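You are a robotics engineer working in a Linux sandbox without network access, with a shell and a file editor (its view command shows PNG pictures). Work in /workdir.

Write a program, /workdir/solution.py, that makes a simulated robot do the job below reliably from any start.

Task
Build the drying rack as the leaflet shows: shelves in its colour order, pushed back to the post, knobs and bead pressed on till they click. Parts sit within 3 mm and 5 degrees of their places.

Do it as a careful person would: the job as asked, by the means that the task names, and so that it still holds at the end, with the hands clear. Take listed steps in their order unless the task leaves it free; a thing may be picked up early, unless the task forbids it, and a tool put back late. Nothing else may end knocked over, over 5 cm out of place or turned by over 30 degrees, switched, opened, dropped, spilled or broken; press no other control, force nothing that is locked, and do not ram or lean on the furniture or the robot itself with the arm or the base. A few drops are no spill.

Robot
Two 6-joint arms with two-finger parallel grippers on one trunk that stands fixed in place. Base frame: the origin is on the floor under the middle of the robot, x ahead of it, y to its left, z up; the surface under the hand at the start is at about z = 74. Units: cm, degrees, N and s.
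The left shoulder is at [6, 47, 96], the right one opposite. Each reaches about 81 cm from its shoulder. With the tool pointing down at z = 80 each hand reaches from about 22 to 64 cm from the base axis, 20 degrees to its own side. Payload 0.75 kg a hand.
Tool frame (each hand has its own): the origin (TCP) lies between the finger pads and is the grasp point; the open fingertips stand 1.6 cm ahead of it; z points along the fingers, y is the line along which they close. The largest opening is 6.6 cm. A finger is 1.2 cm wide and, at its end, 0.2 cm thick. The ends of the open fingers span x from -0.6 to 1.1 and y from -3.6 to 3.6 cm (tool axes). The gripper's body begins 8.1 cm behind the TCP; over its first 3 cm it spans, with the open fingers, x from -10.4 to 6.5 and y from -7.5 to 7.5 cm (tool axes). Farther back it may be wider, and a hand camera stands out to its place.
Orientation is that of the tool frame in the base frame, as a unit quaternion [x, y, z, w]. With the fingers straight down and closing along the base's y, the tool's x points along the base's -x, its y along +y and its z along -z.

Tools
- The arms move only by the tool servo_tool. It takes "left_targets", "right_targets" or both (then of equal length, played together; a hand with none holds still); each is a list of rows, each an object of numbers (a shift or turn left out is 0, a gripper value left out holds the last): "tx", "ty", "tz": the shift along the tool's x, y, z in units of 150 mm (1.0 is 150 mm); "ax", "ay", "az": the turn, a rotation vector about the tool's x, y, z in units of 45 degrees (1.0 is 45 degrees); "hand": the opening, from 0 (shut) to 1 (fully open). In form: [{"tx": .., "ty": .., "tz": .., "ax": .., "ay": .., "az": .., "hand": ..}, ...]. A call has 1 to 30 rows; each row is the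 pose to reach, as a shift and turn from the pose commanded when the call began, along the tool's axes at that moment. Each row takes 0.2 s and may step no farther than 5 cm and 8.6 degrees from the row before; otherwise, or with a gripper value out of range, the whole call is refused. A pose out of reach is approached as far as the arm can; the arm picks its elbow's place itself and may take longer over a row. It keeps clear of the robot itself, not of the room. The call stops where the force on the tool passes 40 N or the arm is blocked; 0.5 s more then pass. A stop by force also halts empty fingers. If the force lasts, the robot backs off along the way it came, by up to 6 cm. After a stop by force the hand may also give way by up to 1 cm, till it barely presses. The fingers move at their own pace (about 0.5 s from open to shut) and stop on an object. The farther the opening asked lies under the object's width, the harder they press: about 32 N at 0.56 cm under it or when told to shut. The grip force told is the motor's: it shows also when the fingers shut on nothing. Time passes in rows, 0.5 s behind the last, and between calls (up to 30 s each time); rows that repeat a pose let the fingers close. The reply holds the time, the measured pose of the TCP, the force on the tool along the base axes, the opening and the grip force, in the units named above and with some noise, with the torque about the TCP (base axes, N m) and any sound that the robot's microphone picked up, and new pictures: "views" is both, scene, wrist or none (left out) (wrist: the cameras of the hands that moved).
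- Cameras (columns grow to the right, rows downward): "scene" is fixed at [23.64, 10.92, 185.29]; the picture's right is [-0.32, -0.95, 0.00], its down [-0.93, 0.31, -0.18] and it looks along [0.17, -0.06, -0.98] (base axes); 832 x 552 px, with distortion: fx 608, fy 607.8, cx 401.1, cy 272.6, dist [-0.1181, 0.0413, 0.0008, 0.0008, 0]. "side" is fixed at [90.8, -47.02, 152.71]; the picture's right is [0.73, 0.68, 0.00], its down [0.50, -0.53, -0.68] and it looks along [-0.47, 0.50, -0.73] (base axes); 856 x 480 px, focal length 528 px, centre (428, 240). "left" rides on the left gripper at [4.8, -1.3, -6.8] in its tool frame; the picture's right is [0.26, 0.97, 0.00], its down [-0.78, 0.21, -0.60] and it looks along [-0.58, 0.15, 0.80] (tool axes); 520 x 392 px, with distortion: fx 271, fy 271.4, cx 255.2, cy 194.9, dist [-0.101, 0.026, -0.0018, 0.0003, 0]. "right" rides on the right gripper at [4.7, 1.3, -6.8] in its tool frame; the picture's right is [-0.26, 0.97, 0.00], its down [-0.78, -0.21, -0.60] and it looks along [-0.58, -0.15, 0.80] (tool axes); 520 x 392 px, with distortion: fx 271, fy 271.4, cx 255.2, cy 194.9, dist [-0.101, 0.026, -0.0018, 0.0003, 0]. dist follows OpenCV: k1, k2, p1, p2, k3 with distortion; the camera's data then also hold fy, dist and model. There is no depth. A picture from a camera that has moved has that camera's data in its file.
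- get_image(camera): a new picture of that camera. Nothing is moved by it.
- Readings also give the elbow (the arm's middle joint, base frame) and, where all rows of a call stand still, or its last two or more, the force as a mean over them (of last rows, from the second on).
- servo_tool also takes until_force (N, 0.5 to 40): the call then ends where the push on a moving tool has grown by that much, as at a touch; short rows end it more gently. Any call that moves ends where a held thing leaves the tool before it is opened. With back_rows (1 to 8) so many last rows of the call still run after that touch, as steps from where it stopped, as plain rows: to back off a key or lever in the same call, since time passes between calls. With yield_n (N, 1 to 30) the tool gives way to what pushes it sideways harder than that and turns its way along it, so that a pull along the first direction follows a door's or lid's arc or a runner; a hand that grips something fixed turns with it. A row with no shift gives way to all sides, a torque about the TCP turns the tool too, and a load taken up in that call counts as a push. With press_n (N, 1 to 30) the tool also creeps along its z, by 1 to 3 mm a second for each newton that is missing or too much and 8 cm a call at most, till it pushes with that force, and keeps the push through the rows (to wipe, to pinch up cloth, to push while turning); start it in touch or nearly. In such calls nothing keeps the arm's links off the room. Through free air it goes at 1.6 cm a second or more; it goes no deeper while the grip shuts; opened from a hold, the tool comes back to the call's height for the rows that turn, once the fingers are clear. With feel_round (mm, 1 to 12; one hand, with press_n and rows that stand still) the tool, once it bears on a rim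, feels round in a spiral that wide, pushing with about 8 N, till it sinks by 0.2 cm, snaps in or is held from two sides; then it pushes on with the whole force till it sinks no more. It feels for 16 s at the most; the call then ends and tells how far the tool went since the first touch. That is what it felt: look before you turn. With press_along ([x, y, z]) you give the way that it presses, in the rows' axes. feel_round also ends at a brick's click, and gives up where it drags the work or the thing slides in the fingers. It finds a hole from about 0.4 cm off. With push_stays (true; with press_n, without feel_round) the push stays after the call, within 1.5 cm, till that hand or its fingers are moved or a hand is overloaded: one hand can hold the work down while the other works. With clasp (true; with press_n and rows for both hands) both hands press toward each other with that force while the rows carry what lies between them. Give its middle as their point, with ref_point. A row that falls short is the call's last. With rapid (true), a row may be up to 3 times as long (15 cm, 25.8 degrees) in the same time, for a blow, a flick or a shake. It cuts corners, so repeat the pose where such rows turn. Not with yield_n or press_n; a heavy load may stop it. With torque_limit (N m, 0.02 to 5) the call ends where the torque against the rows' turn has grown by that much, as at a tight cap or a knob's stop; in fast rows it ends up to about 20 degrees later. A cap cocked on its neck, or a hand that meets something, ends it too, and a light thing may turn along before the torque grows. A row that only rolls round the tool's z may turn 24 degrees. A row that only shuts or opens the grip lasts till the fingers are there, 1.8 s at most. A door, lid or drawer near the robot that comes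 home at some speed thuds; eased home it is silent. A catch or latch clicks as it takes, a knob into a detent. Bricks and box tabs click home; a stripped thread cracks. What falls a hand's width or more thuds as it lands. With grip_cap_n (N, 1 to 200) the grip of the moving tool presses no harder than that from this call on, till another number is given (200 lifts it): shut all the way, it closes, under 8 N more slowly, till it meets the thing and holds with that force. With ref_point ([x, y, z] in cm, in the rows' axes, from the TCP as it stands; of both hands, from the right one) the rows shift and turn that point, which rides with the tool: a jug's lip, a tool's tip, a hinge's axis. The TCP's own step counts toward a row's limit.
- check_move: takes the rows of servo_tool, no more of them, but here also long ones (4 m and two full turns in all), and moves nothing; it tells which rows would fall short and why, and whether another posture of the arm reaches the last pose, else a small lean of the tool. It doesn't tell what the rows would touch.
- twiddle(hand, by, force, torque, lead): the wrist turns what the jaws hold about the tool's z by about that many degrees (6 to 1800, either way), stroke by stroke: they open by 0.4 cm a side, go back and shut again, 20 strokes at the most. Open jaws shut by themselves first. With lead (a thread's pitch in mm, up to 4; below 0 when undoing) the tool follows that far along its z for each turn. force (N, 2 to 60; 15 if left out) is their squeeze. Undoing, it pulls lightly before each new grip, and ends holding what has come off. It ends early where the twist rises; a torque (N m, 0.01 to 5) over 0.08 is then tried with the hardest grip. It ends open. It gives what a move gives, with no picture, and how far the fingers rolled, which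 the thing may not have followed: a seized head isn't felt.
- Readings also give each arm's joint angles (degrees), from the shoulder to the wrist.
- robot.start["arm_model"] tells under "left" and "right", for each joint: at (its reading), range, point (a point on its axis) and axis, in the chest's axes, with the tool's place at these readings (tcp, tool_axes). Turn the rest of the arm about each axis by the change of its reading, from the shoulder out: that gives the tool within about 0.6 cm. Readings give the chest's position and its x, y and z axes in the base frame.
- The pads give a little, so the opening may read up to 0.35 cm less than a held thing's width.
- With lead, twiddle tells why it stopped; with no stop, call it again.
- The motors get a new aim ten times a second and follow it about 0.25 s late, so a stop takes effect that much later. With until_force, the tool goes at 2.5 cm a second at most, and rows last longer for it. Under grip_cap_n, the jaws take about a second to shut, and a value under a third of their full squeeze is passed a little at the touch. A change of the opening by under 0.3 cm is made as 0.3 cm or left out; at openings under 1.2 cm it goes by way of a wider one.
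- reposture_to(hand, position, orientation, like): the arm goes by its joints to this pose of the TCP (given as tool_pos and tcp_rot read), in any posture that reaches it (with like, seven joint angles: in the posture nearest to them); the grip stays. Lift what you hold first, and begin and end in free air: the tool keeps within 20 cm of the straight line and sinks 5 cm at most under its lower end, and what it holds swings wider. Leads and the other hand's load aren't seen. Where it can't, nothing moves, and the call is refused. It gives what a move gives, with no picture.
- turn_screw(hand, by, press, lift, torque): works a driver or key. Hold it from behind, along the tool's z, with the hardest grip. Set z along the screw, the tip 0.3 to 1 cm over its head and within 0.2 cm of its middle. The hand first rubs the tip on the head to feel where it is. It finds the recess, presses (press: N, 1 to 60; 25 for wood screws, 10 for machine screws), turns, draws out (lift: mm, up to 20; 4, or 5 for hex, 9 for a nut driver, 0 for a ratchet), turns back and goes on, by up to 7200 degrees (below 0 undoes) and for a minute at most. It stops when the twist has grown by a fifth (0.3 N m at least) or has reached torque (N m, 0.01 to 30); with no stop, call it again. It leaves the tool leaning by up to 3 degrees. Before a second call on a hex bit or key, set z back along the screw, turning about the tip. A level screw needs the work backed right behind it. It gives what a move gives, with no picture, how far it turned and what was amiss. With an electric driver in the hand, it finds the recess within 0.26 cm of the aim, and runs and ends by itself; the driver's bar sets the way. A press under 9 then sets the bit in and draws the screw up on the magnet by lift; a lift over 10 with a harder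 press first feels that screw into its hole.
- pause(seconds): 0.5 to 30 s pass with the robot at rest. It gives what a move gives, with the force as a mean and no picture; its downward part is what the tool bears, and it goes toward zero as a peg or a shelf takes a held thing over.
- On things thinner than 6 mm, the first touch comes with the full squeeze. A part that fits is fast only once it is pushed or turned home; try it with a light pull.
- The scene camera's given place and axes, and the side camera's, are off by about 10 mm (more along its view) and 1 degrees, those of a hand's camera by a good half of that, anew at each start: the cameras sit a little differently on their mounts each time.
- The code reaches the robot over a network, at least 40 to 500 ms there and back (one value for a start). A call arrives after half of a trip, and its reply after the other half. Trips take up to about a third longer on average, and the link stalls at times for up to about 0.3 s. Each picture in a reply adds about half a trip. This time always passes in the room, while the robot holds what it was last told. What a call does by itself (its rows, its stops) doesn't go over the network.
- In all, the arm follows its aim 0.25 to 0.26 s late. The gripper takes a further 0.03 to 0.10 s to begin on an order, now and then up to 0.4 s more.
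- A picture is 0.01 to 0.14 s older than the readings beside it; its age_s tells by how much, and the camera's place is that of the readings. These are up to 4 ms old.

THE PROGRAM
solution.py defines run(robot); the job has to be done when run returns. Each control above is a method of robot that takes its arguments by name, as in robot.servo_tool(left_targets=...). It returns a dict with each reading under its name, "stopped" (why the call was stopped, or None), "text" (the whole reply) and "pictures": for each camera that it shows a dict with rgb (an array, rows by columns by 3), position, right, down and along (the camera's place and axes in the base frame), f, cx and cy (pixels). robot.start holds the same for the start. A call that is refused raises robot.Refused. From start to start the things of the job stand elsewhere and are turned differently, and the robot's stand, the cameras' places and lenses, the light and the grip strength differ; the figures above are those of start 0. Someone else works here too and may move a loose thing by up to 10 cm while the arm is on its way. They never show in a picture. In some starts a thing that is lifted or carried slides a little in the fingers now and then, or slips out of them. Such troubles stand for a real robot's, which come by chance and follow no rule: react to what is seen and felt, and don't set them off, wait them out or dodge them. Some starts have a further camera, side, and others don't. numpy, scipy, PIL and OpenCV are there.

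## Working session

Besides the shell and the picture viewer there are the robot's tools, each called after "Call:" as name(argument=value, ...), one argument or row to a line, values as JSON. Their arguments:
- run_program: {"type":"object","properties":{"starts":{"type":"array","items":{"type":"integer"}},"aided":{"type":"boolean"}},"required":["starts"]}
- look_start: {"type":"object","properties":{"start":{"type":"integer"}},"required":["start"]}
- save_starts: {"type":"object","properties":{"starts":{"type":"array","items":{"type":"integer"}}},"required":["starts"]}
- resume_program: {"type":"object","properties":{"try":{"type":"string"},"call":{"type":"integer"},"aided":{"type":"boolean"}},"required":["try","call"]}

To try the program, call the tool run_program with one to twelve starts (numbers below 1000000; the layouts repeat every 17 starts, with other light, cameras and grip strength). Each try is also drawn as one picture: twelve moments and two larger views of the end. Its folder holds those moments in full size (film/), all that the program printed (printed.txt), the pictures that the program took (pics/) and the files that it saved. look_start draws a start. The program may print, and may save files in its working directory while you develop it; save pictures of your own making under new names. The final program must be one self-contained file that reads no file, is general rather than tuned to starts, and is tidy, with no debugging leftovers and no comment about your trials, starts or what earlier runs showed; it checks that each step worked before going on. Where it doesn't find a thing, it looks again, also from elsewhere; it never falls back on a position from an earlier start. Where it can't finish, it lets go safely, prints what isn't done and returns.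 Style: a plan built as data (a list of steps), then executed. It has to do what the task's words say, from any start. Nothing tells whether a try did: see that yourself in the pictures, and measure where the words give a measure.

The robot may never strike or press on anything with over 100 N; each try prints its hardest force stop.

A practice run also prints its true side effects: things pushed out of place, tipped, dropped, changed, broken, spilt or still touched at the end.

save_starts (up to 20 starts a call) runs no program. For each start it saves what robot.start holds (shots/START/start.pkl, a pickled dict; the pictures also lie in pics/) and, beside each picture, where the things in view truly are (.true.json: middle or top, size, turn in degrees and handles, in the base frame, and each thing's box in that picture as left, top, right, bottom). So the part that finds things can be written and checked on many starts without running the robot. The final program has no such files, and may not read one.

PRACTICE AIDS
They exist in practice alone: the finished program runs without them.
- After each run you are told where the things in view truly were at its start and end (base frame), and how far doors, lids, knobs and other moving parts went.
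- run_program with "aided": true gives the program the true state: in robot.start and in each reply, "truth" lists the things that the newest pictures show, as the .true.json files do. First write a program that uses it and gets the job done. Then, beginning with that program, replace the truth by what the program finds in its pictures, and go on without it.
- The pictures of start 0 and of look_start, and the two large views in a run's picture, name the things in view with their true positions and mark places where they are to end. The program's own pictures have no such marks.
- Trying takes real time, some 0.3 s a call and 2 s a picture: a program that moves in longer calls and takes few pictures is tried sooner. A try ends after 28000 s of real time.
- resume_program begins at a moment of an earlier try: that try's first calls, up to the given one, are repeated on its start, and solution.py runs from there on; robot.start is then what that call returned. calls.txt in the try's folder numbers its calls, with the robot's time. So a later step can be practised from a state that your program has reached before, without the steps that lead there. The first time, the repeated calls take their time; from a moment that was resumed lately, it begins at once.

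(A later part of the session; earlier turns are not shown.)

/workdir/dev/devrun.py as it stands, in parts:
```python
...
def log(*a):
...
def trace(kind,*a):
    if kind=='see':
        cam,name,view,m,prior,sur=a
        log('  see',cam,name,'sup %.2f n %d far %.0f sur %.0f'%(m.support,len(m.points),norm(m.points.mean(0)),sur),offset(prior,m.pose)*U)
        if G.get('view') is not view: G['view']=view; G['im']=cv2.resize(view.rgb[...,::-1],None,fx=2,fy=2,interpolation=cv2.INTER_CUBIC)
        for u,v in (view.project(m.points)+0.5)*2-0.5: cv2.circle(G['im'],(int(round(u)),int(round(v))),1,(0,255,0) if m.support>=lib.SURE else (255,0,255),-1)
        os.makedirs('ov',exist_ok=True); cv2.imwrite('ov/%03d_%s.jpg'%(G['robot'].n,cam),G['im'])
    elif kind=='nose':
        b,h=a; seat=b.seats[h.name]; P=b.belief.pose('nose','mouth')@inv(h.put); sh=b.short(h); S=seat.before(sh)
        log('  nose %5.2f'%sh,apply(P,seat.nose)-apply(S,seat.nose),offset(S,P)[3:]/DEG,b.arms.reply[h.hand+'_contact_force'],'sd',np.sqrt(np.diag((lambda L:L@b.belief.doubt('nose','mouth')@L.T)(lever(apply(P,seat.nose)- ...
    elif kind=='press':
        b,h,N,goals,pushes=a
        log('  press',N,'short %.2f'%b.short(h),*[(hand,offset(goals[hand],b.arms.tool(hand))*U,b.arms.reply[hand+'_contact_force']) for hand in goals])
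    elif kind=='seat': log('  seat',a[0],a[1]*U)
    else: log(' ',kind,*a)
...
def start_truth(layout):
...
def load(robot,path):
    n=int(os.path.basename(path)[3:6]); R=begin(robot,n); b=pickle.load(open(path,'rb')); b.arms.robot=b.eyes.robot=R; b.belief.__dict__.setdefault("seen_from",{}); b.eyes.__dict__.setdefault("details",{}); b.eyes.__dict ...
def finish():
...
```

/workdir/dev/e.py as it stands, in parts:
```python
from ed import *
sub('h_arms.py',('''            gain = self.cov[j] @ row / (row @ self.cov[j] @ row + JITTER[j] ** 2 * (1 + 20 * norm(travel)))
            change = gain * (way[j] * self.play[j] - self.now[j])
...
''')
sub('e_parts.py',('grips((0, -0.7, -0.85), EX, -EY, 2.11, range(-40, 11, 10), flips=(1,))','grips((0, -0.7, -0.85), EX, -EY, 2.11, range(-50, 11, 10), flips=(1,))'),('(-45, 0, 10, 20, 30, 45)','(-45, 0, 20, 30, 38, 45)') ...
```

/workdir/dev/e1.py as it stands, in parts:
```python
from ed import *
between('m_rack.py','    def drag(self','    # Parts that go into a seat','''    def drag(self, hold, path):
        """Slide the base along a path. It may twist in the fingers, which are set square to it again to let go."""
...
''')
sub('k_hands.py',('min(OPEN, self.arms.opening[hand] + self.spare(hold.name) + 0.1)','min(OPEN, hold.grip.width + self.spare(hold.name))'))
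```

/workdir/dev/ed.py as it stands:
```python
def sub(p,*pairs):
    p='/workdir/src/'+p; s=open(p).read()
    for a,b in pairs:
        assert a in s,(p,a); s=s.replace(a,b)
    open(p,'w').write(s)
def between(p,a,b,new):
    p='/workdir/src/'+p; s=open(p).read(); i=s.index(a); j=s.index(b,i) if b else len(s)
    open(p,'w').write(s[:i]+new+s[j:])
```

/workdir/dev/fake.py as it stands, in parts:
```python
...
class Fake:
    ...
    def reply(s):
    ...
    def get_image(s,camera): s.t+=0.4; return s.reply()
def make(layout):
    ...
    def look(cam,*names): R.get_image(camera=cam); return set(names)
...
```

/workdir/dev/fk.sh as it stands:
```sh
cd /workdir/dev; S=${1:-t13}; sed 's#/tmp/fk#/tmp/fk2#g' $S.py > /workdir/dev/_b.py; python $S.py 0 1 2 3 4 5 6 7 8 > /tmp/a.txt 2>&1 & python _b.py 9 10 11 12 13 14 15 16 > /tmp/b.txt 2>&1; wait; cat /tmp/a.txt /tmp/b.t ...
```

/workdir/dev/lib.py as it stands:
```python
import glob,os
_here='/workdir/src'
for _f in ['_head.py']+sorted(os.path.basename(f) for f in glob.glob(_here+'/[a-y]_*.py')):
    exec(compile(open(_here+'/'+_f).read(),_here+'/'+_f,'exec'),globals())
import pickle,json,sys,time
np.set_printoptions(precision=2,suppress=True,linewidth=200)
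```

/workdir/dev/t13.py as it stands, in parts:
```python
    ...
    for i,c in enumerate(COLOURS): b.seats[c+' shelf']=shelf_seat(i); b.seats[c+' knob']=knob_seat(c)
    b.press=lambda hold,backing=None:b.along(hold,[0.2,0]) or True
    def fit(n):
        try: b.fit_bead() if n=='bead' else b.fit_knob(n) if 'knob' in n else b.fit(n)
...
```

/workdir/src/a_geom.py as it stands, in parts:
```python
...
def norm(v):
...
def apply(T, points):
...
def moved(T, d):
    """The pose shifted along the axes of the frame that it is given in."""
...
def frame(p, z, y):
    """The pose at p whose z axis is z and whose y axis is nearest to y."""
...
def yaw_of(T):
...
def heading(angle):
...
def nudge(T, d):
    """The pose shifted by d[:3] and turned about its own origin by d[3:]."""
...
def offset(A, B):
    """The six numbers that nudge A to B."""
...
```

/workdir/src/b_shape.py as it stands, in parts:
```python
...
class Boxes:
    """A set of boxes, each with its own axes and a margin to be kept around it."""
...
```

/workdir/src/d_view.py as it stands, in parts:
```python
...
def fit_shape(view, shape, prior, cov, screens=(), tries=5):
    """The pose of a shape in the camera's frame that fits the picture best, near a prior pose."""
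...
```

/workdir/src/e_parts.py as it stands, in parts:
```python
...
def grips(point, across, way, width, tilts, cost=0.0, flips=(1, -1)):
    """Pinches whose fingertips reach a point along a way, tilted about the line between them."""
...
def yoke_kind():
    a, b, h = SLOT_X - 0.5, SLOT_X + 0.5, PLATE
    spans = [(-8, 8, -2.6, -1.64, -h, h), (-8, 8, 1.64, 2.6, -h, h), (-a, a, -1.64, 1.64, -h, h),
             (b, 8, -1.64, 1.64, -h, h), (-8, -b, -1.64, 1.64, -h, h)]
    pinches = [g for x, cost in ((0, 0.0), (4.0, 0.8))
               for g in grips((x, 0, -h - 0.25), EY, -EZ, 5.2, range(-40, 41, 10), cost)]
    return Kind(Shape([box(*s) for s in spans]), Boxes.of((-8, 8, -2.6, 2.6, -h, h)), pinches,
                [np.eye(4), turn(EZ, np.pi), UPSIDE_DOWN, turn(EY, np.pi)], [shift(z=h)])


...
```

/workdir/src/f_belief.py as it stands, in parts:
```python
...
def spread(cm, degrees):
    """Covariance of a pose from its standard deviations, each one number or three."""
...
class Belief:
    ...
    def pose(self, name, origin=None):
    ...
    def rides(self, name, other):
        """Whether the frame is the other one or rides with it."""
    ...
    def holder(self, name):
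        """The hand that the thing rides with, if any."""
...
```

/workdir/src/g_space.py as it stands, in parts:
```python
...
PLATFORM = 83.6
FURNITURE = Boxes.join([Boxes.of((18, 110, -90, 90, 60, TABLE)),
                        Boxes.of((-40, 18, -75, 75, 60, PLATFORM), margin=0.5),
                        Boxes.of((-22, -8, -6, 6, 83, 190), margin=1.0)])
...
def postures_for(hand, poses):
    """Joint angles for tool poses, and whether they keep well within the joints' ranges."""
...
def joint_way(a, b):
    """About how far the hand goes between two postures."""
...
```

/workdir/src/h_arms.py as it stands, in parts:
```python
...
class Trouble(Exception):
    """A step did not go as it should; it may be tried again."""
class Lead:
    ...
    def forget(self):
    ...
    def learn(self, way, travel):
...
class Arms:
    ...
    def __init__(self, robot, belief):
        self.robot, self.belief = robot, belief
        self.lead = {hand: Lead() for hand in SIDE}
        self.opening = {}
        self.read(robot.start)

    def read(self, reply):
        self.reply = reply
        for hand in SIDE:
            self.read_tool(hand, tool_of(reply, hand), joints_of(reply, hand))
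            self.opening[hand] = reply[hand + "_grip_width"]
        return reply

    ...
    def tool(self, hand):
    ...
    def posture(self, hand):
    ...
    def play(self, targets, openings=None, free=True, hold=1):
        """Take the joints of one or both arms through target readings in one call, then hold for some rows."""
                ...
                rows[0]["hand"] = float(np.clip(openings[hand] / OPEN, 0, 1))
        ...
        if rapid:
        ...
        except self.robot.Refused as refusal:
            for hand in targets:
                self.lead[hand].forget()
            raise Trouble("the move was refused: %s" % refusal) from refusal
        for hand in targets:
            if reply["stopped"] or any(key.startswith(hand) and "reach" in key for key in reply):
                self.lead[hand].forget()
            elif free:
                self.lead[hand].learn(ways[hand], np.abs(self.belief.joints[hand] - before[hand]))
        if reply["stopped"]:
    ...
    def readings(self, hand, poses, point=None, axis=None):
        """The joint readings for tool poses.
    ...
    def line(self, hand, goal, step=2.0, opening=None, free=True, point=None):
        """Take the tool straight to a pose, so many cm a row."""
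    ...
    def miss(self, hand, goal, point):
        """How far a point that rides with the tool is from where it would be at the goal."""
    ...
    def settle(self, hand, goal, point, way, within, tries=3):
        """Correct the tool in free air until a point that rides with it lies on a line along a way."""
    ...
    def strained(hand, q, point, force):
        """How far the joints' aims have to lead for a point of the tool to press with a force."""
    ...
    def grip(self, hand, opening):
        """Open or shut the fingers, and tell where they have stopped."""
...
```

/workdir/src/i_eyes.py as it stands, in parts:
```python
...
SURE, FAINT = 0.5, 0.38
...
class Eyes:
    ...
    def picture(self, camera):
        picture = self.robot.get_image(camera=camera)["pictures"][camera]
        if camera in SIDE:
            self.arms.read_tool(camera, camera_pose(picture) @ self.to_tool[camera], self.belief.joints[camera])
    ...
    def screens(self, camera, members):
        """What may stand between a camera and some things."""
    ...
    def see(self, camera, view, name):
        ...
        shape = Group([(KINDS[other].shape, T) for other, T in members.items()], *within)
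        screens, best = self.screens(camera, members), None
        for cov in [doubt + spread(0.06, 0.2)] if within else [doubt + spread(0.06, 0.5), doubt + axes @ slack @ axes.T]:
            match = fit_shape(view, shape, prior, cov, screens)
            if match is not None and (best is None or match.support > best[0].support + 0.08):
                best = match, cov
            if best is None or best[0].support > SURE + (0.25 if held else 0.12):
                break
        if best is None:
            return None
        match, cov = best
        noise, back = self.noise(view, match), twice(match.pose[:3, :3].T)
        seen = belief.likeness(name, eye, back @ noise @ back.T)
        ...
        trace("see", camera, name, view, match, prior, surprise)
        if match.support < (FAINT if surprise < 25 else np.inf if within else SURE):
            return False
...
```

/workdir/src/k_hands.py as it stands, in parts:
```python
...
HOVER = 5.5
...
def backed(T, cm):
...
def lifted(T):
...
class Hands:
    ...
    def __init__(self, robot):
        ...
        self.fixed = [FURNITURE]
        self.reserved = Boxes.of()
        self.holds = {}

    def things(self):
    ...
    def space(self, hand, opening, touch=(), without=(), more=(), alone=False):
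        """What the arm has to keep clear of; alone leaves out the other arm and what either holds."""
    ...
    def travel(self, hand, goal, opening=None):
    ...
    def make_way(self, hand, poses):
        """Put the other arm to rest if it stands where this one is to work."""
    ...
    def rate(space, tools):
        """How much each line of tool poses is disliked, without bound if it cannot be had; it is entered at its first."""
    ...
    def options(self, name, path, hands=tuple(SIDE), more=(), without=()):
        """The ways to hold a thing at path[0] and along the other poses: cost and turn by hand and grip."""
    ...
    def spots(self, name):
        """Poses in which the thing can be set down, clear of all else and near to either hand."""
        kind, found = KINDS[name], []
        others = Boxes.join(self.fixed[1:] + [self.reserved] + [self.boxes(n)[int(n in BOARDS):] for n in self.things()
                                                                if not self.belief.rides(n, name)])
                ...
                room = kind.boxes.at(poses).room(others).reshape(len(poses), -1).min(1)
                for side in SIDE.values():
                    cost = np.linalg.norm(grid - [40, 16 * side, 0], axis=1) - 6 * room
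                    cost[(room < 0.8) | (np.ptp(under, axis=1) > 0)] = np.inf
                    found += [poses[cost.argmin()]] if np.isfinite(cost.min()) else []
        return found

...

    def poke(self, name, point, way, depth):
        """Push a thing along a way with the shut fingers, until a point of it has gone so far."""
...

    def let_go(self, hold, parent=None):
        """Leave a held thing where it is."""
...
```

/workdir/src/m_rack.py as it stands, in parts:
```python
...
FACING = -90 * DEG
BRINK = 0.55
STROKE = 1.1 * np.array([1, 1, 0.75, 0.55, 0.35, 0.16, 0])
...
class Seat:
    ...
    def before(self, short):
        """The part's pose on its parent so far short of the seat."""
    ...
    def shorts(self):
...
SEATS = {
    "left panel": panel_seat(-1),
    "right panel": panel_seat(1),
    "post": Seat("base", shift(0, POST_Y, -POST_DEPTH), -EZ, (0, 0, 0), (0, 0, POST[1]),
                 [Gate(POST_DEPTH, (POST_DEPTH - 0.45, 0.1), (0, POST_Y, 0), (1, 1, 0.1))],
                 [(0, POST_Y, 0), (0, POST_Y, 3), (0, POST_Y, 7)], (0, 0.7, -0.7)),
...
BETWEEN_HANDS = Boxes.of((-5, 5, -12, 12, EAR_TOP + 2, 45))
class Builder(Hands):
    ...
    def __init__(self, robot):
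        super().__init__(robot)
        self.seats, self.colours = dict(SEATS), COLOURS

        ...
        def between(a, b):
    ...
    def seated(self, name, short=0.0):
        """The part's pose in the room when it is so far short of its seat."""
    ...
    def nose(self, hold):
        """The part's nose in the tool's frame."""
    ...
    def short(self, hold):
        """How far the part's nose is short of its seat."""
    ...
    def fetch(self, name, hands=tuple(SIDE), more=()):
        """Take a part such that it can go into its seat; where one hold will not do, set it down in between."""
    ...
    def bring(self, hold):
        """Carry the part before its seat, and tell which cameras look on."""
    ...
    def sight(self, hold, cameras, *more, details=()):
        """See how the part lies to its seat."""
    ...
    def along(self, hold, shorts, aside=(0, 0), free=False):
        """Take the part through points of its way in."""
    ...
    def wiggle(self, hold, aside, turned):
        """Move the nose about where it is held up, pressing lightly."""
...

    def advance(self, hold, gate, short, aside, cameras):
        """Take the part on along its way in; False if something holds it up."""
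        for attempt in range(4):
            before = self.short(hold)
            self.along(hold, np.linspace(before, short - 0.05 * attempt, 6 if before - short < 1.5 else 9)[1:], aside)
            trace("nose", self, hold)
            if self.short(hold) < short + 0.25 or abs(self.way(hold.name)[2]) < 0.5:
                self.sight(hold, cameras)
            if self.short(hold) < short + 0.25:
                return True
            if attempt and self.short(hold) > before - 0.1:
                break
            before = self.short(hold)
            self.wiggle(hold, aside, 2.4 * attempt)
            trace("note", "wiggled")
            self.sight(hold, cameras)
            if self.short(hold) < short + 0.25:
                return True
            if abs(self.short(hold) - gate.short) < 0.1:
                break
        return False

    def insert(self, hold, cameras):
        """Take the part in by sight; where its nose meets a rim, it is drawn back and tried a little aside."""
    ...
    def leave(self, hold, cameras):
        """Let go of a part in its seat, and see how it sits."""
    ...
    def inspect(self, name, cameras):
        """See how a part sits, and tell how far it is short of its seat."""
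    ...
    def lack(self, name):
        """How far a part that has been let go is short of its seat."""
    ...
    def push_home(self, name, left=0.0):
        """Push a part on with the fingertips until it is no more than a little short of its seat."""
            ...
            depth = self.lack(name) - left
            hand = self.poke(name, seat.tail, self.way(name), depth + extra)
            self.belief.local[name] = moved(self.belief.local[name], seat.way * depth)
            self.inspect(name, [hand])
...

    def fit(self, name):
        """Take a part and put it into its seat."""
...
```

```bash
cd /workdir && python - <<'E'
import sys; sys.path.insert(0,'dev')
from ed import *
sub('g_space.py',("60, PLATFORM), margin=0.5)","60, PLATFORM), margin=1.3)"))
sub('i_eyes.py',("""        for cov in [doubt + spread(0.06, 0.2)] if within else [doubt + spread(0.06, 0.5), doubt + axes @ slack @ axes.T]:
            match = fit_shape(view, shape, prior, cov, screens)
            if match is not None and (best is None or match.support > best[0].support + 0.08):
                best = match, cov
            if best is None or best[0].support > SURE + (0.25 if held else 0.12):
                break
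        if best is None:
            return None
        match, cov = best
""","""        cov = doubt + spread(0.06, 0.2 if within else 0.5)
        match = fit_shape(view, shape, prior, cov, screens)
        if match is None:
            return None
        bold = not within and belief.holder(name) in (None, camera) and len(match.points) > 35
        if bold and match.support < SURE + (0.25 if held else 0.12):
            wide = doubt + axes @ slack @ axes.T
            other = fit_shape(view, shape, prior, wide, screens)
            if other is not None and other.support > match.support + 0.08 and len(other.points) > 30:
                match, cov = other, wide
"""),("screens, best = self.screens(camera, members), None","screens = self.screens(camera, members)"),
("np.inf if within else SURE","SURE if bold else np.inf"),
("""        picture = self.robot.get_image(camera=camera)["pictures"][camera]
""","""        reply = self.robot.get_image(camera=camera)
        picture = reply["pictures"][camera]
        self.arms.listen(reply)
"""))
sub('h_arms.py',("""        self.opening = {}
""","""        self.opening, self.clicks = {}, 0
"""),("""    def read(self, reply):
        self.reply = reply
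""","""    def listen(self, reply):
        self.clicks += any(sound in str(reply.get("heard", "")) for sound in ("snap", "click"))

    def read(self, reply):
        self.reply = reply
        self.listen(reply)
"""),("""        for hand in targets:
            if reply["stopped"] or any(key.startswith(hand) and "reach" in key for key in reply):
                self.lead[hand].forget()
            elif free:
                self.lead[hand].learn(ways[hand], np.abs(self.belief.joints[hand] - before[hand]))
        if reply["stopped"]:
            raise Trouble("the move was stopped: " + str(reply["stopped"]))
""","""        hindered = reply["stopped"] or next((reply[key] for key in reply if "out of reach" in key), None)
        for hand in targets:
            if hindered:
                self.lead[hand].forget()
            elif free:
                self.lead[hand].learn(ways[hand], np.abs(self.belief.joints[hand] - before[hand]))
        if hindered:
            raise Trouble("the move was hindered: %s" % hindered)
"""))
E
grep -h "out of reach" runs/027_start0/log.txt | head -1; grep -rh "stopped in\|! servo_tool [^N]" runs/02*/log.txt | cut -c1-200 | sort | uniq -c | sort -rn | head -5; python - <<'E'
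import cv2,numpy as np
ims=[cv2.imread(f'/workdir/shots/{s}/pics/000_scene.png') for s in (3,10,12,5)]
cv2.imwrite('/tmp/m.png',np.vstack([np.hstack(ims[:2]),np.hstack(ims[2:])]))
E
```

```text
 387  761.6    ! servo_tool None {'left hand out of reach, approached as far as the arm can': "row 6 (row 6: the arm would meet the robot's body; short by 0.8 cm and 1.0 degrees)"}
      1 lib.Trouble: the move was stopped: stopped in row 4 (left hand): the force on the tool passed its limit at 42 N (the readings are from after the stop); the commanded pose is now the measured one
      1  536  759.0 TROUBLE the move was stopped: stopped in row 4 (left hand): the force on the tool passed its limit at 42 N (the readings are from after the stop); the commanded pose is now the measured on
      1  536  759.0    ! servo_tool stopped in row 4 (left hand): the force on the tool passed its limit at 42 N (the readings are from after the stop); the commanded pose is now the measured one {}
      1   20   66.0    ! servo_tool stopped in row 1 (right hand): the force on the tool passed its limit at 40 N (the readings are from after the stop); the commanded pose is now the measured one {}
      1   18   64.4    ! servo_tool stopped in row 1 (right hand): the force on the tool passed its limit at 40 N (the readings are from after the stop); the commanded pose is now the measured one {}
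```

View /tmp/m.png

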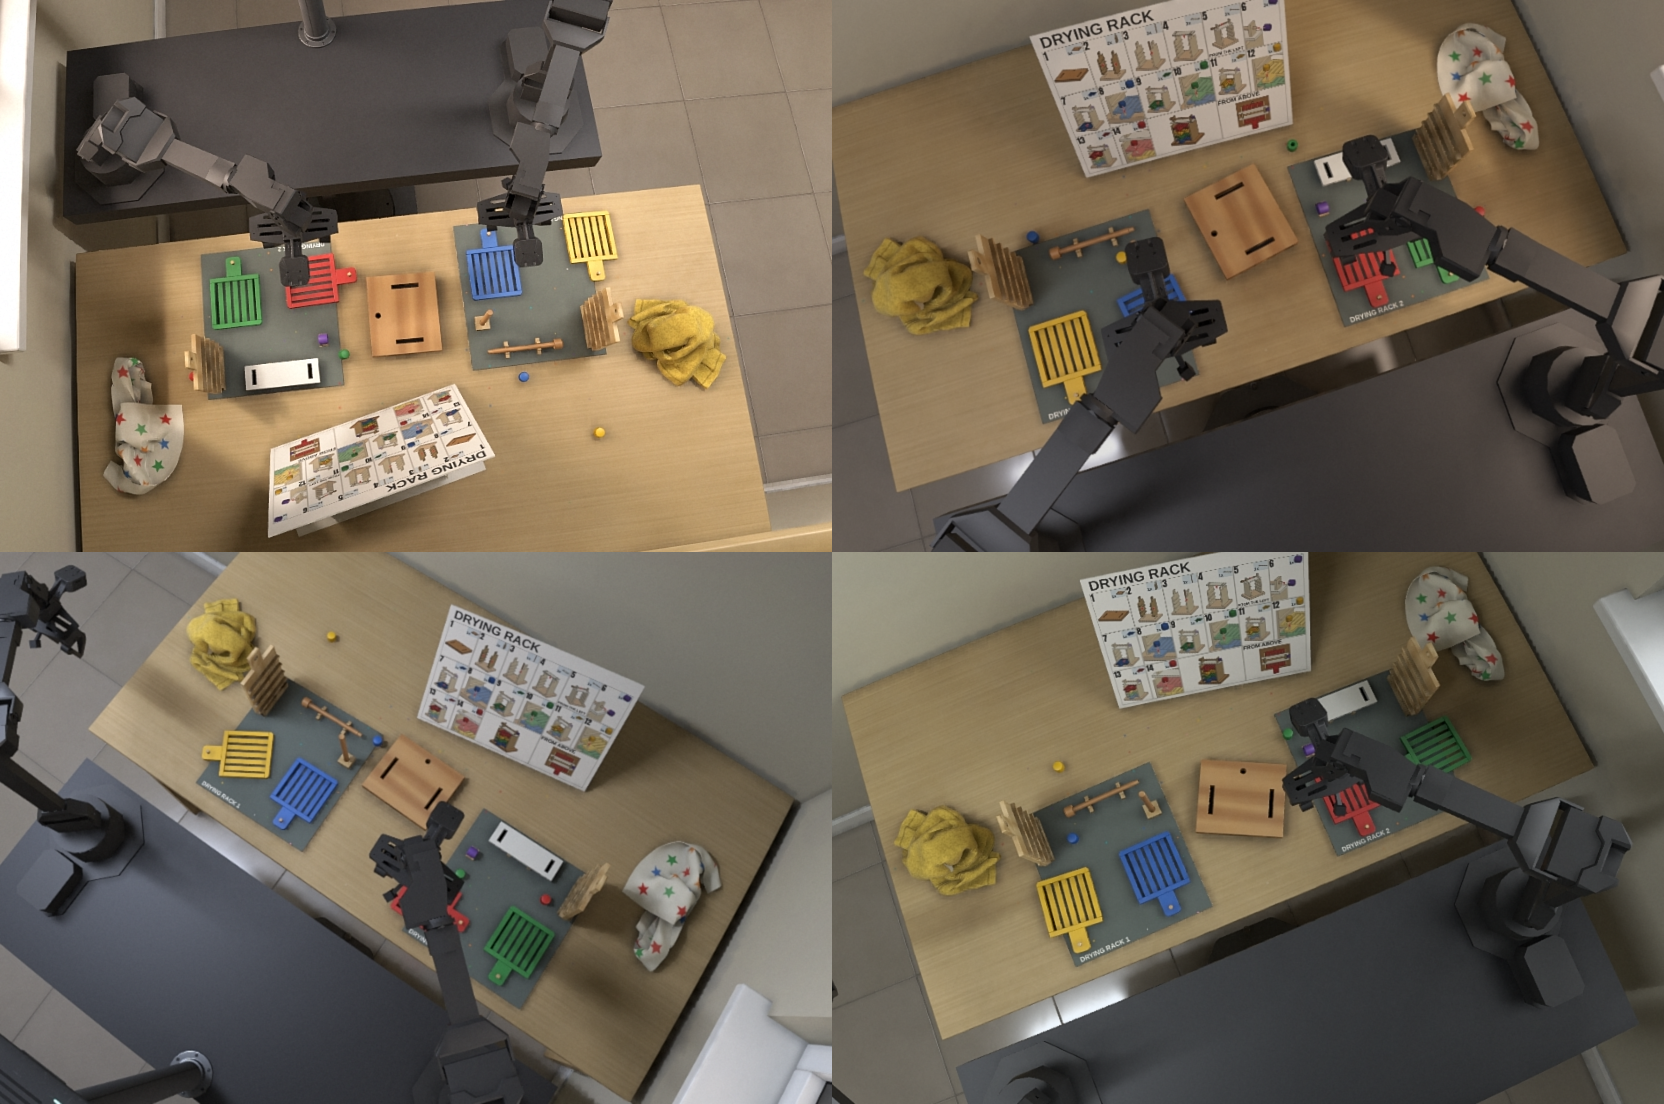

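```bash
cd /workdir && cp -r src src_bak4 && cd dev && python - <<'E'
from ed import *
between('k_hands.py','    def poke(self','    def let_go(self','''    def touch(self, name, point, way, hands=tuple(SIDE), more=(), depth=0.0):
        """Bring shut fingers along a way to a point of a thing, and so far on; tell the hand and its foremost point."""
        tools = np.array([frame((0, 0, 0), math.sin(tilt) * heading(swing) - math.cos(tilt) * EZ, flip * heading(swing + np.pi / 2))
                          for tilt in np.arange(0, 61, 10) * DEG for swing in np.arange(24) * 15 * DEG for flip in (1, -1)])
        tools = tools[(tools[:, :3, 2] @ way > 0.4) & (np.abs(tools[:, :3, 1] @ way) < 0.4)]
        tips = FINGERTIP + np.outer(np.clip(1.5 * tools[:, :3, 0] @ way, -0.49, 0.49), EX)
        tools[:, :3, 3] = -np.einsum("nij,nj->ni", tools[:, :3, :3], tips)

        def lines(shorts):
            return np.stack([moved(tools, apply(self.belief.pose(name), point) - way * d) for d in shorts], 1)

        riders = [other for other in self.things() if self.belief.rides(other, name)]
        costs = {hand: self.rate(self.space(hand, 0, riders, more=more, alone=True), lines([1.5, 0]))
                 + 0.05 * joint_way(self.arms.posture(hand), postures_for(hand, lines([0])[:, 0])[0])
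                 + 2 * (1 - tools[:, :3, 2] @ way) for hand in hands}
        hand = min(costs, key=lambda key: costs[key].min())
        best = costs[hand].argmin()
        if not np.isfinite(costs[hand][best]):
            raise Trouble("no hand can push the " + name)
        start = lines([2.5])[best, 0]
        if len(hands) > 1:
            self.make_way(hand, [start, backed(start, HOVER)])
        self.travel(hand, backed(start, 1.5), OPEN)
        self.eyes.look(hand, name)
        self.arms.grip(hand, 0)
        start, near, end = lines([2.0, 0.7, -depth])[best]
        self.arms.line(hand, start, 0.8)
        self.arms.line(hand, near, 0.6, point=tips[best])
        self.arms.settle(hand, near, tips[best], way, 0.15, 1)
        self.arms.line(hand, end, 0.25, free=False, point=tips[best])
        trace("miss", "poke", self.arms.miss(hand, end, tips[best]))
        return hand, tips[best]

    def draw_back(self, hand, way):
        """Take shut fingers away from what they have pushed along a way, and open them."""
        self.arms.line(hand, backed(moved(self.arms.tool(hand), -way * 2.2), 2.0), 0.8, free=False)
        self.arms.grip(hand, OPEN)

''')
between('m_rack.py','    def advance(self','    def insert(self','''    def advance(self, hold, gate, short, aside, cameras):
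        """Take the part on along its way in; False if something holds it up."""
        level = abs(self.way(hold.name)[2]) < 0.5
        for attempt, over in enumerate((0, 0.15, 0.4, 0.7)):
            before = self.short(hold)
            inside = before < gate.short - 0.35
            self.along(hold, np.linspace(before, short - over * inside, 6 if before - short < 1.5 else 9)[1:], aside)
            trace("nose", self, hold)
            if self.short(hold) < short + 0.25 or level:
                self.sight(hold, cameras)
            if self.short(hold) < short + 0.25:
                return True
            if attempt or abs(self.short(hold) - gate.short) < 0.2:
                self.wiggle(hold, aside, 2.4 * attempt)
                trace("note", "wiggled")
                self.sight(hold, cameras)
                if self.short(hold) < short + 0.25:
                    return True
                if self.short(hold) > gate.short - (0.35 if attempt else 0.1):
                    return False
        return self.short(hold) < short + 0.6

''')
sub('m_rack.py',("""            hand = self.poke(name, seat.tail, self.way(name), depth + extra)
""","""            hand, _ = self.touch(name, seat.tail, self.way(name), depth=depth + extra)
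            self.draw_back(hand, self.way(name))
"""),("BRINK = 0.55","BRINK = 0.6"),("self.seats, self.colours = dict(SEATS), COLOURS","self.seats, self.colours, self.clicked = dict(SEATS), COLOURS, set()"))
between('m_rack.py','    def fit(self, name)',None,'''    def placed(self, name):
        return self.belief.parent.get(name) == self.seats[name].parent

    def fit(self, name):
        """Take a part and put it into its seat."""
        if not self.placed(name):
            hold = self.holds.get(name) or self.fetch(name)
            cameras = self.bring(hold)
            self.insert(hold, cameras)
            self.leave(hold, cameras)
        self.push_home(name, 0.1)

    # Parts that click on

    def press(self, name, points, most, course=None):
        """Press a part on harder and harder until there is a click.

        Of the points that ride with the tools, the first presses and goes along the course; a second one holds against it.
        """
        arms, way, first = self.arms, self.way(name), next(iter(points))
        course = way if course is None else course
        goals = {hand: arms.tool(hand) for hand in points}
        trims = {hand: np.zeros(6) for hand in points}
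        aims = {hand: self.belief.joints[hand] for hand in points}
        start, clicks, sunk = goals[first], arms.clicks, 0.0
        for newtons in np.arange(2, most + 1, 2):
            paths = {}
            goals[first] = moved(start, course * sunk / (course @ way))
            for hand, point in points.items():
                trims[hand] += 0.6 * offset(arms.tool(hand), goals[hand])
                aim = arms.readings(hand, [nudge(goals[hand], trims[hand])], point)[0]
                aim = aim + arms.strained(hand, aim, point, way * newtons * (1 if hand == first else -1))
                paths[hand], aims[hand] = list(np.linspace(aims[hand], aim, 4)[1:]), aim
            reply = arms.play(paths, free=False)
            sunk = -way @ arms.miss(first, start, points[first])
            trace("press", self, sunk, newtons, goals)
            if arms.clicks > clicks or sunk > (2.6 if len(points) == 1 else 1.4) or any(
                    norm(reply[hand + "_contact_force"]) > 35 for hand in points):
                break
        arms.play({hand: list(np.linspace(aims[hand], self.belief.joints[hand], 7)[1:]) for hand in points}, free=False)

    def clicks_home(self, name, action):
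        """Do something to a part that is not yet fast, and note whether it has clicked."""
        clicks = self.arms.clicks
        try:
            if name not in self.clicked:
                action()
        finally:
            if self.arms.clicks > clicks:
                self.clicked.add(name)

    def fit_bead(self):
        """Press the bead onto the rod, whose head the left hand holds against it."""
        apart, way = [BETWEEN_HANDS.at(self.belief.pose("base"))], self.way("bead")

        def put_on():
            hold = None if self.placed("bead") else self.holds.get("bead") or self.fetch("bead", ["right"], apart)
            if hold:
                self.aim(hold, self.seats["bead"].gates[0], (0, 0), self.bring(hold))
            depth = self.lack("rod") - 0.15
            points = dict([self.touch("rod", self.seats["rod"].tail, -way, ["left"], apart, depth)])
            self.belief.local["rod"] = moved(self.belief.local["rod"], self.seats["rod"].way * max(depth, 0))
            clicks = self.arms.clicks
            if hold:
                self.insert(hold, ["right"])
                self.press("bead", {"right": self.nose(hold), **points}, 4)
                self.leave(hold, ["right"])
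            if self.arms.clicks == clicks:
                self.press("bead", dict([self.touch("bead", self.seats["bead"].tail, way, ["right"], apart), *points.items()]), 30)
                self.draw_back("right", way)
            self.draw_back("left", -way)
            self.inspect("rod", ["left"])

        self.clicks_home("bead", put_on)
        if "bead" not in self.clicked:
            raise Trouble("the bead has not clicked")
        self.push_home("rod", 0.1)

    def fit_knob(self, name):
        """Press a knob onto its shelf, which tips forward under it and is pushed back to the post afterwards."""
        shelf = self.seats[name].parent

        def put_on():
            hold = self.holds.get(name) or self.fetch(name)
            cameras = self.bring(hold)
            self.insert(hold, cameras)
            self.press(name, {hold.hand: self.nose(hold)}, 14)
            self.sight(hold, cameras)
            self.leave(hold, cameras)
            self.inspect(shelf, cameras)

        def press_top():
            way = self.way(name)
            hand, tip = self.touch(name, self.seats[name].tail, way)
            self.press(name, {hand: tip}, 30, way - 0.45 * self.way(shelf))
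            self.draw_back(hand, way)
            self.inspect(shelf, [hand])

        if not self.placed(name):
            self.clicks_home(name, put_on)
        self.clicks_home(name, press_top)
        self.push_home(shelf)
        if name not in self.clicked:
            raise Trouble("the %s has not clicked" % name)
''')
s=open('devrun.py').read()
s=s.replace("""        b,h,N,goals,pushes=a
        log('  press',N,'short %.2f'%b.short(h),""","""        b,sunk,N,goals=a
        log('  press',N,'sunk %.2f'%sunk,""").replace("b.arms.read(R.start); return b","b.__dict__.setdefault('clicked',set()); b.arms.__dict__.setdefault('clicks',0); b.fixed[0]=FURNITURE; b.arms.read(R.start); return b")
open('devrun.py','w').write(s)
s=open('t13.py').read()
s=s.replace("    b.press=lambda hold,backing=None:b.along(hold,[0.2,0]) or True\n","""    def press(name,points,most,course=None):
        if name in b.holds: b.along(b.holds[name],[0.2,0])
        if most==30 or name not in ('bead','red knob','blue knob'): b.arms.clicks+=1
    b.press=press
""")
open('t13.py','w').write(s)
E
bash fk.sh
```

```text
Still running in the background as job /tmp/bash_jobs.1000/3ed22046fda9 (pid 8436).
```

```bash
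cat /tmp/bash_jobs.1000/3ed22046fda9/stdout /tmp/bash_jobs.1000/3ed22046fda9/stderr | cut -c1-260
```

```text
0 66s site 45 3 16 [cost 8.6] [green R 0.1 stops 3] [] []
1 76s site 45 3 16 [cost 16.3] [blue L 0.1 stops 3, green R 0.1 stops 3, yellow L 2.1] [] []
2 68s site 45 4 8 [cost 11.1] [blue L 0.0 stops 3, blue knob L 8.5 stops 3, blue knob R 3.2, green R 2.6] [] []
failed yoke Trouble(no hand can take the yoke to its place (32, 31))
3 64s site 45 11 16 [cost 18.9] [] [FAIL yoke no hand can take the yoke to its place (32, 31), FAIL yoke no hand can take the yoke to its place (32, 31)] []
4 72s site 45 4 8 [cost 10.9] [blue L 0.1 stops 3] [] []
5 61s site 45 -8 -24 [cost 14.9] [post R 4.7, blue L 4.1] [] []
6 60s site 45 -9 -16 [cost 9.0] [post R 3.0] [] []
7 44s site 48 1 8 [cost 10.5] [post L 3.7, blue R 3.4] [] []
8 74s site 45 4 8 [cost 19.7] [blue L 0.1 stops 3, green R 0.1 stops 3, yellow L 2.6, red R 0.0 stops 3] [] []
9 77s site 45 -0 8 [cost 11.6] [post L 2.8, blue L 0.0 stops 3] [] []
10 71s site 45 -2 8 [cost 11.6] [post L 3.4, green R 0.0 stops 3, green knob R 1.5 stops 5, green knob L 3.7 stops 4, green knob L 1.2 stops 3, green knob L 3.6] [] []
11 73s site 45 4 8 [cost 15.0] [blue L 0.1 stops 3, yellow L 2.6, red R 0.0 stops 3] [] []
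12 49s site 45 0 -0 [cost 12.6] [post L 3.5, blue L 2.5, green R 0.0 stops 3] [] []
13 52s site 45 0 8 [cost 9.7] [post L 2.9, blue L 0.0 stops 3] [] []
14 71s site 45 -6 -16 [cost 10.8] [post R 2.5, blue L 0.0 stops 3, yellow knob L 2.1] [] []
15 67s site 45 -0 8 [cost 15.3] [post L 2.9, blue L 0.0 stops 3, green R 0.2 stops 3] [] []
16 51s site 45 -2 8 [cost 10.5] [post L 3.5, blue L 3.6] [] []
```

```bash
cd /workdir/dev && cat > u3.py <<'E'
from fake import *
os.chdir('/tmp/fk'); b=make(3); bel,op=pickle.load(open('/tmp/fail_3_yoke.pkl','rb')); b.belief.__dict__.update(bel.__dict__)
for n in b.things(): print(n,b.belief.pose(n)[:3,3],round(yaw_of(b.belief.pose(n))/DEG),end='; ')
def sh(o): return {h:(sum(k[0]==h for k in o),round(min([v[0] for k,v in o.items() if k[0]==h],default=-1),1)) for h in SIDE}
print(); print(sh(b.options('yoke',lifted(b.belief.pose('yoke')))), sh(b.options('yoke',[b.seated('yoke',d) for d in b.seats['yoke'].shorts()])))
for T in b.spots('yoke')[:8]: print(T[:3,3],round(yaw_of(T)/DEG),sh(b.options('yoke',lifted(T))))
E
python u3.py
```

```text
base [45.   10.52 76.  ] -74; left panel [42.55 16.17 75.9 ] -74; right panel [45.89  4.42 75.9 ] -74; post [50.41 12.07 74.3 ] -74; yoke [ 56.8  -15.    76.03] -90; rod [57.1  44.32 76.1 ] 0; bead [50.1 -5.5 75.7] 0; left board [44. 41. 74.] -90; right board [ 44. -17.  74.] -90; blue shelf [39.48 33.7  74.61] -90; green shelf [ 39.48 -24.3   74.61] -90; yellow shelf [33.72 56.76 74.61] 91; red shelf [36.68 -7.18 74.61] -178; blue knob [63.2 36.9 74.9] 0; green knob [53.9 -1.3 75.3] 0; yellow knob [77.  51.4 74.9] 0; red knob [ 55.1 -34.6  74.9] 0; 
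{'left': (0, -1), 'right': (32, np.float64(0.2))} {'left': (31, np.float64(0.0)), 'right': (0, -1)}
[30.   22.   74.43] 0 {'left': (0, -1), 'right': (0, -1)}
[ 38.   -36.    74.43] 0 {'left': (0, -1), 'right': (0, -1)}
[ 40.   -42.    74.43] 45 {'left': (0, -1), 'right': (0, -1)}
[ 40.   -42.    74.43] 45 {'left': (0, -1), 'right': (0, -1)}
[30.   16.   74.43] 90 {'left': (0, -1), 'right': (0, -1)}
[ 50.   -18.    75.03] 90 {'left': (0, -1), 'right': (0, -1)}
[30.   26.   74.43] 135 {'left': (0, -1), 'right': (0, -1)}
[ 30.   -36.    74.43] 135 {'left': (0, -1), 'right': (0, -1)}
```

```bash
cd /workdir/dev && python - <<'E'
from ed import *
sub('e_parts.py',("""    pinches = [g for x, cost in ((0, 0.0), (4.0, 0.8))
               for g in grips((x, 0, -h - 0.25), EY, -EZ, 5.2, range(-40, 41, 10), cost)]""","""    pinches = [g for x in (0, 4) for deep, cost in ((0.25, 0.0), (-0.14, 0.8))
               for g in grips((x, 0, -h - deep), EY, -EZ, 5.2, range(-40, 41, 10), cost + 0.2 * x)]"""))
sub('k_hands.py',("""                for side in SIDE.values():
                    cost = np.linalg.norm(grid - [40, 16 * side, 0], axis=1) - 6 * room
                    cost[(room < 0.8) | (np.ptp(under, axis=1) > 0)] = np.inf
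                    found += [poses[cost.argmin()]] if np.isfinite(cost.min()) else []
""","""                costs = np.linalg.norm(grid - [[(40, 16, 0)], [(40, -16, 0)], [(34, 0, 0)]], axis=2) - 6 * room
                costs[:, (room < 0.8) | (np.ptp(under, axis=1) > 0)] = np.inf
                found += [poses[index] for index in set(costs.argmin(1)) if np.isfinite(costs.min())]
"""),("self.fixed[1:] + [self.reserved] + [","self.fixed[1:] + ["),("        self.reserved = Boxes.of()\n",""))
E
python u3.py | tail -9; python t13.py 3
```

```text
{'left': (0, -1), 'right': (64, np.float64(0.2))} {'left': (64, np.float64(0.0)), 'right': (0, -1)}
[ 38.   -36.    74.43] 0 {'left': (0, -1), 'right': (32, np.float64(0.4))}
[30.   22.   74.43] 0 {'left': (16, np.float64(0.4)), 'right': (0, -1)}
[ 34.   -42.    74.43] 45 {'left': (0, -1), 'right': (35, np.float64(0.4))}
[ 40.   -42.    74.43] 45 {'left': (0, -1), 'right': (36, np.float64(0.4))}
[30.   14.   74.43] 90 {'left': (20, np.float64(0.7)), 'right': (19, np.float64(0.8))}
[30.   16.   74.43] 90 {'left': (26, np.float64(0.8)), 'right': (12, np.float64(1.1))}
[ 50.   -18.    75.03] 90 {'left': (0, -1), 'right': (35, np.float64(0.4))}
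[30.   26.   74.43] 135 {'left': (0, -1), 'right': (0, -1)}
3 82s site 45 11 16 ['cost 18.9'] ['yoke right 1.5 stops 3', 'blue shelf left 0.1 stops 3', 'yellow knob left 2.3', 'red shelf left 3.5'] [] []
```

Call:
save_starts(
  starts=[17,18,19,20,21,22,23,24,25,26,27,28,29,30,31,32,33],
)

```text
shots/17: start.pkl, pics/000_scene.true.json, pics/000_right.true.json, pics/000_left.true.json, pics/000_side.true.json
shots/18: start.pkl, pics/000_scene.true.json, pics/000_right.true.json, pics/000_left.true.json, pics/000_side.true.json
shots/19: start.pkl, pics/000_scene.true.json, pics/000_right.true.json, pics/000_left.true.json, pics/000_side.true.json
shots/20: start.pkl, pics/000_scene.true.json, pics/000_right.true.json, pics/000_left.true.json, pics/000_side.true.json
shots/21: start.pkl, pics/000_scene.true.json, pics/000_right.true.json, pics/000_left.true.json, pics/000_side.true.json
shots/22: start.pkl, pics/000_scene.true.json, pics/000_right.true.json, pics/000_left.true.json, pics/000_side.true.json
shots/23: start.pkl, pics/000_scene.true.json, pics/000_right.true.json, pics/000_left.true.json, pics/000_side.true.json
shots/24: start.pkl, pics/000_scene.true.json, pics/000_right.true.json, pics/000_left.true.json, pics/000_side.true.json
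shots/25: start.pkl, pics/000_scene.true.json, pics/000_right.true.json, pics/000_left.true.json, pics/000_side.true.json
shots/26: start.pkl, pics/000_scene.true.json, pics/000_right.true.json, pics/000_left.true.json, pics/000_side.true.json
shots/27: start.pkl, pics/000_scene.true.json, pics/000_right.true.json, pics/000_left.true.json, pics/000_side.true.json
shots/28: start.pkl, pics/000_scene.true.json, pics/000_right.true.json, pics/000_left.true.json, pics/000_side.true.json
shots/29: start.pkl, pics/000_scene.true.json, pics/000_right.true.json, pics/000_left.true.json, pics/000_side.true.json
shots/30: start.pkl, pics/000_scene.true.json, pics/000_right.true.json, pics/000_left.true.json, pics/000_side.true.json
shots/31: start.pkl, pics/000_scene.true.json, pics/000_right.true.json, pics/000_left.true.json, pics/000_side.true.json
shots/32: start.pkl, pics/000_scene.true.json, pics/000_right.true.json, pics/000_left.true.json, pics/000_side.true.json
shots/33: start.pkl, pics/000_scene.true.json, pics/000_right.true.json, pics/000_left.true.json, pics/000_side.true.json
```

Call:
save_starts(
  starts=[34,35,36,37,38,39,40,41,42,43,44,45,46,47,48,49,50],
)

```text
shots/34: start.pkl, pics/000_scene.true.json, pics/000_right.true.json, pics/000_left.true.json, pics/000_side.true.json
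shots/35: start.pkl, pics/000_scene.true.json, pics/000_right.true.json, pics/000_left.true.json, pics/000_side.true.json
shots/36: start.pkl, pics/000_scene.true.json, pics/000_right.true.json, pics/000_left.true.json, pics/000_side.true.json
shots/37: start.pkl, pics/000_scene.true.json, pics/000_right.true.json, pics/000_left.true.json, pics/000_side.true.json
shots/38: start.pkl, pics/000_scene.true.json, pics/000_right.true.json, pics/000_left.true.json, pics/000_side.true.json
shots/39: start.pkl, pics/000_scene.true.json, pics/000_right.true.json, pics/000_left.true.json, pics/000_side.true.json
shots/40: start.pkl, pics/000_scene.true.json, pics/000_right.true.json, pics/000_left.true.json, pics/000_side.true.json
shots/41: start.pkl, pics/000_scene.true.json, pics/000_right.true.json, pics/000_left.true.json, pics/000_side.true.json
shots/42: start.pkl, pics/000_scene.true.json, pics/000_right.true.json, pics/000_left.true.json, pics/000_side.true.json
shots/43: start.pkl, pics/000_scene.true.json, pics/000_right.true.json, pics/000_left.true.json, pics/000_side.true.json
shots/44: start.pkl, pics/000_scene.true.json, pics/000_right.true.json, pics/000_left.true.json, pics/000_side.true.json
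shots/45: start.pkl, pics/000_scene.true.json, pics/000_right.true.json, pics/000_left.true.json, pics/000_side.true.json
shots/46: start.pkl, pics/000_scene.true.json, pics/000_right.true.json, pics/000_left.true.json, pics/000_side.true.json
shots/47: start.pkl, pics/000_scene.true.json, pics/000_right.true.json, pics/000_left.true.json, pics/000_side.true.json
start 48: the simulator could not run this start; take another
shots/49: start.pkl, pics/000_scene.true.json, pics/000_right.true.json, pics/000_left.true.json, pics/000_side.true.json
shots/50: start.pkl, pics/000_scene.true.json, pics/000_right.true.json, pics/000_left.true.json, pics/000_side.true.json
```

```bash
cd /workdir && python - <<'E'
import sys; sys.path.insert(0,'dev')
from devrun import *
import colorsys
S=[s for s in range(51) if s!=48]
names=set(); 
for s in S:
    T=start_truth(s); names|={t['name'] for t in T}
print(names)
for s in (0,17,34,3,20,37):
    T=start_truth(s); st=pickle.load(open(f'shots/{s}/start.pkl','rb'))
    print(s,[(t['name'][:7],t['centre'],t.get('yaw'),t.get('size')) for t in T if t['name'] in('rack base',) or 'leaf' in t['name'] or 'sheet' in t['name']][:2],st['pictures']['scene']['position'],st['left_tool_pos'],st['right_tool_pos'])
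print([[ (t['centre'],t.get('yaw')) for t in start_truth(s) if 'leaf' in t['name'] or 'sheet' in t['name']][:1] for s in range(17)])
P=np.array([[*pickle.load(open(f'shots/{s}/start.pkl','rb'))[h+'_tool_pos']] for s in S for h in SIDE]); print(P.min(0),P.max(0)); print(P[np.argsort(P[:,2])[:6]]); print(P[np.argsort(-P[:,0])[:6]])
C=np.array([pickle.load(open(f'shots/{s}/start.pkl','rb'))['pictures']['scene']['position'] for s in S]); print(C.min(0),C.max(0))
ims=[cv2.resize(cv2.imread(f'shots/{s}/pics/000_scene.png'),None,fx=0.3,fy=0.3,interpolation=cv2.INTER_AREA) for s in S[:48]]
ims=[cv2.resize(i,(250,166)) for i in ims]
cv2.imwrite('/tmp/m.png',np.vstack([np.hstack(ims[i:i+6]) for i in range(0,48,6)]))
E
```

```text
{'side panel', 'stop post', 'shelf knob', 'rack board', 'slatted shelf', 'yellow t-shirt', 'rack base', 'handle rod', 'end bead', 'yoke'}
0 [('rack ba', [51.2, 2.3, 75.0], -22.0, [17.6, 15.2, 2.0])] [ 23.64  10.92 185.29] [36.47, 20.46, 104.49] [33.72, -10.74, 98.08]
17 [('rack ba', [51.2, 2.3, 75.0], -22.0, [17.6, 15.2, 2.0])] [ 36.34 -11.56 220.68] [35.63, 21.93, 105.56] [32.4, -14.32, 101.11]
34 [('rack ba', [51.2, 2.3, 75.0], -22.0, [17.6, 15.2, 2.0])] [ 70.94  -3.82 181.77] [36.47, 20.39, 101.14] [32.76, -13.47, 105.68]
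3 [('rack ba', [46.5, 12.6, 75.0], 178.0, [17.6, 15.2, 2.0])] [ 70.83   9.54 222.95] [34.92, 35.02, 98.31] [35.02, -5.38, 103.18]
20 [('rack ba', [46.5, 12.6, 75.0], 178.0, [17.6, 15.2, 2.0])] [ 67.44 -17.03 220.04] [41.78, 38.62, 107.76] [35.22, -3.18, 95.45]
37 [('rack ba', [46.5, 12.6, 75.0], 178.0, [17.6, 15.2, 2.0])] [ 25.94 -13.7  184.62] [32.75, 30.04, 105.11] [35.27, -2.87, 99.05]
[[], [], [], [], [], [], [], [], [], [], [], [], [], [], [], [], []]
[ 26.33 -27.32  95.45] [ 42.5   76.36 108.54]
[[35.22 -3.18 95.45]
 [29.33 74.69 96.73]
 [36.33 66.74 96.79]
 [34.81  6.27 97.56]
 [39.23 21.42 97.71]
 [34.57 -7.5  97.81]]
[[ 42.5  -26.26 101.66]
 [ 41.78  38.62 107.76]
 [ 41.77  76.36 100.66]
 [ 41.64 -27.12 104.08]
 [ 41.38  24.74 100.26]
 [ 39.23  21.42  97.71]]
[ -4.04 -34.86 178.12] [ 70.94  57.85 222.95]
```

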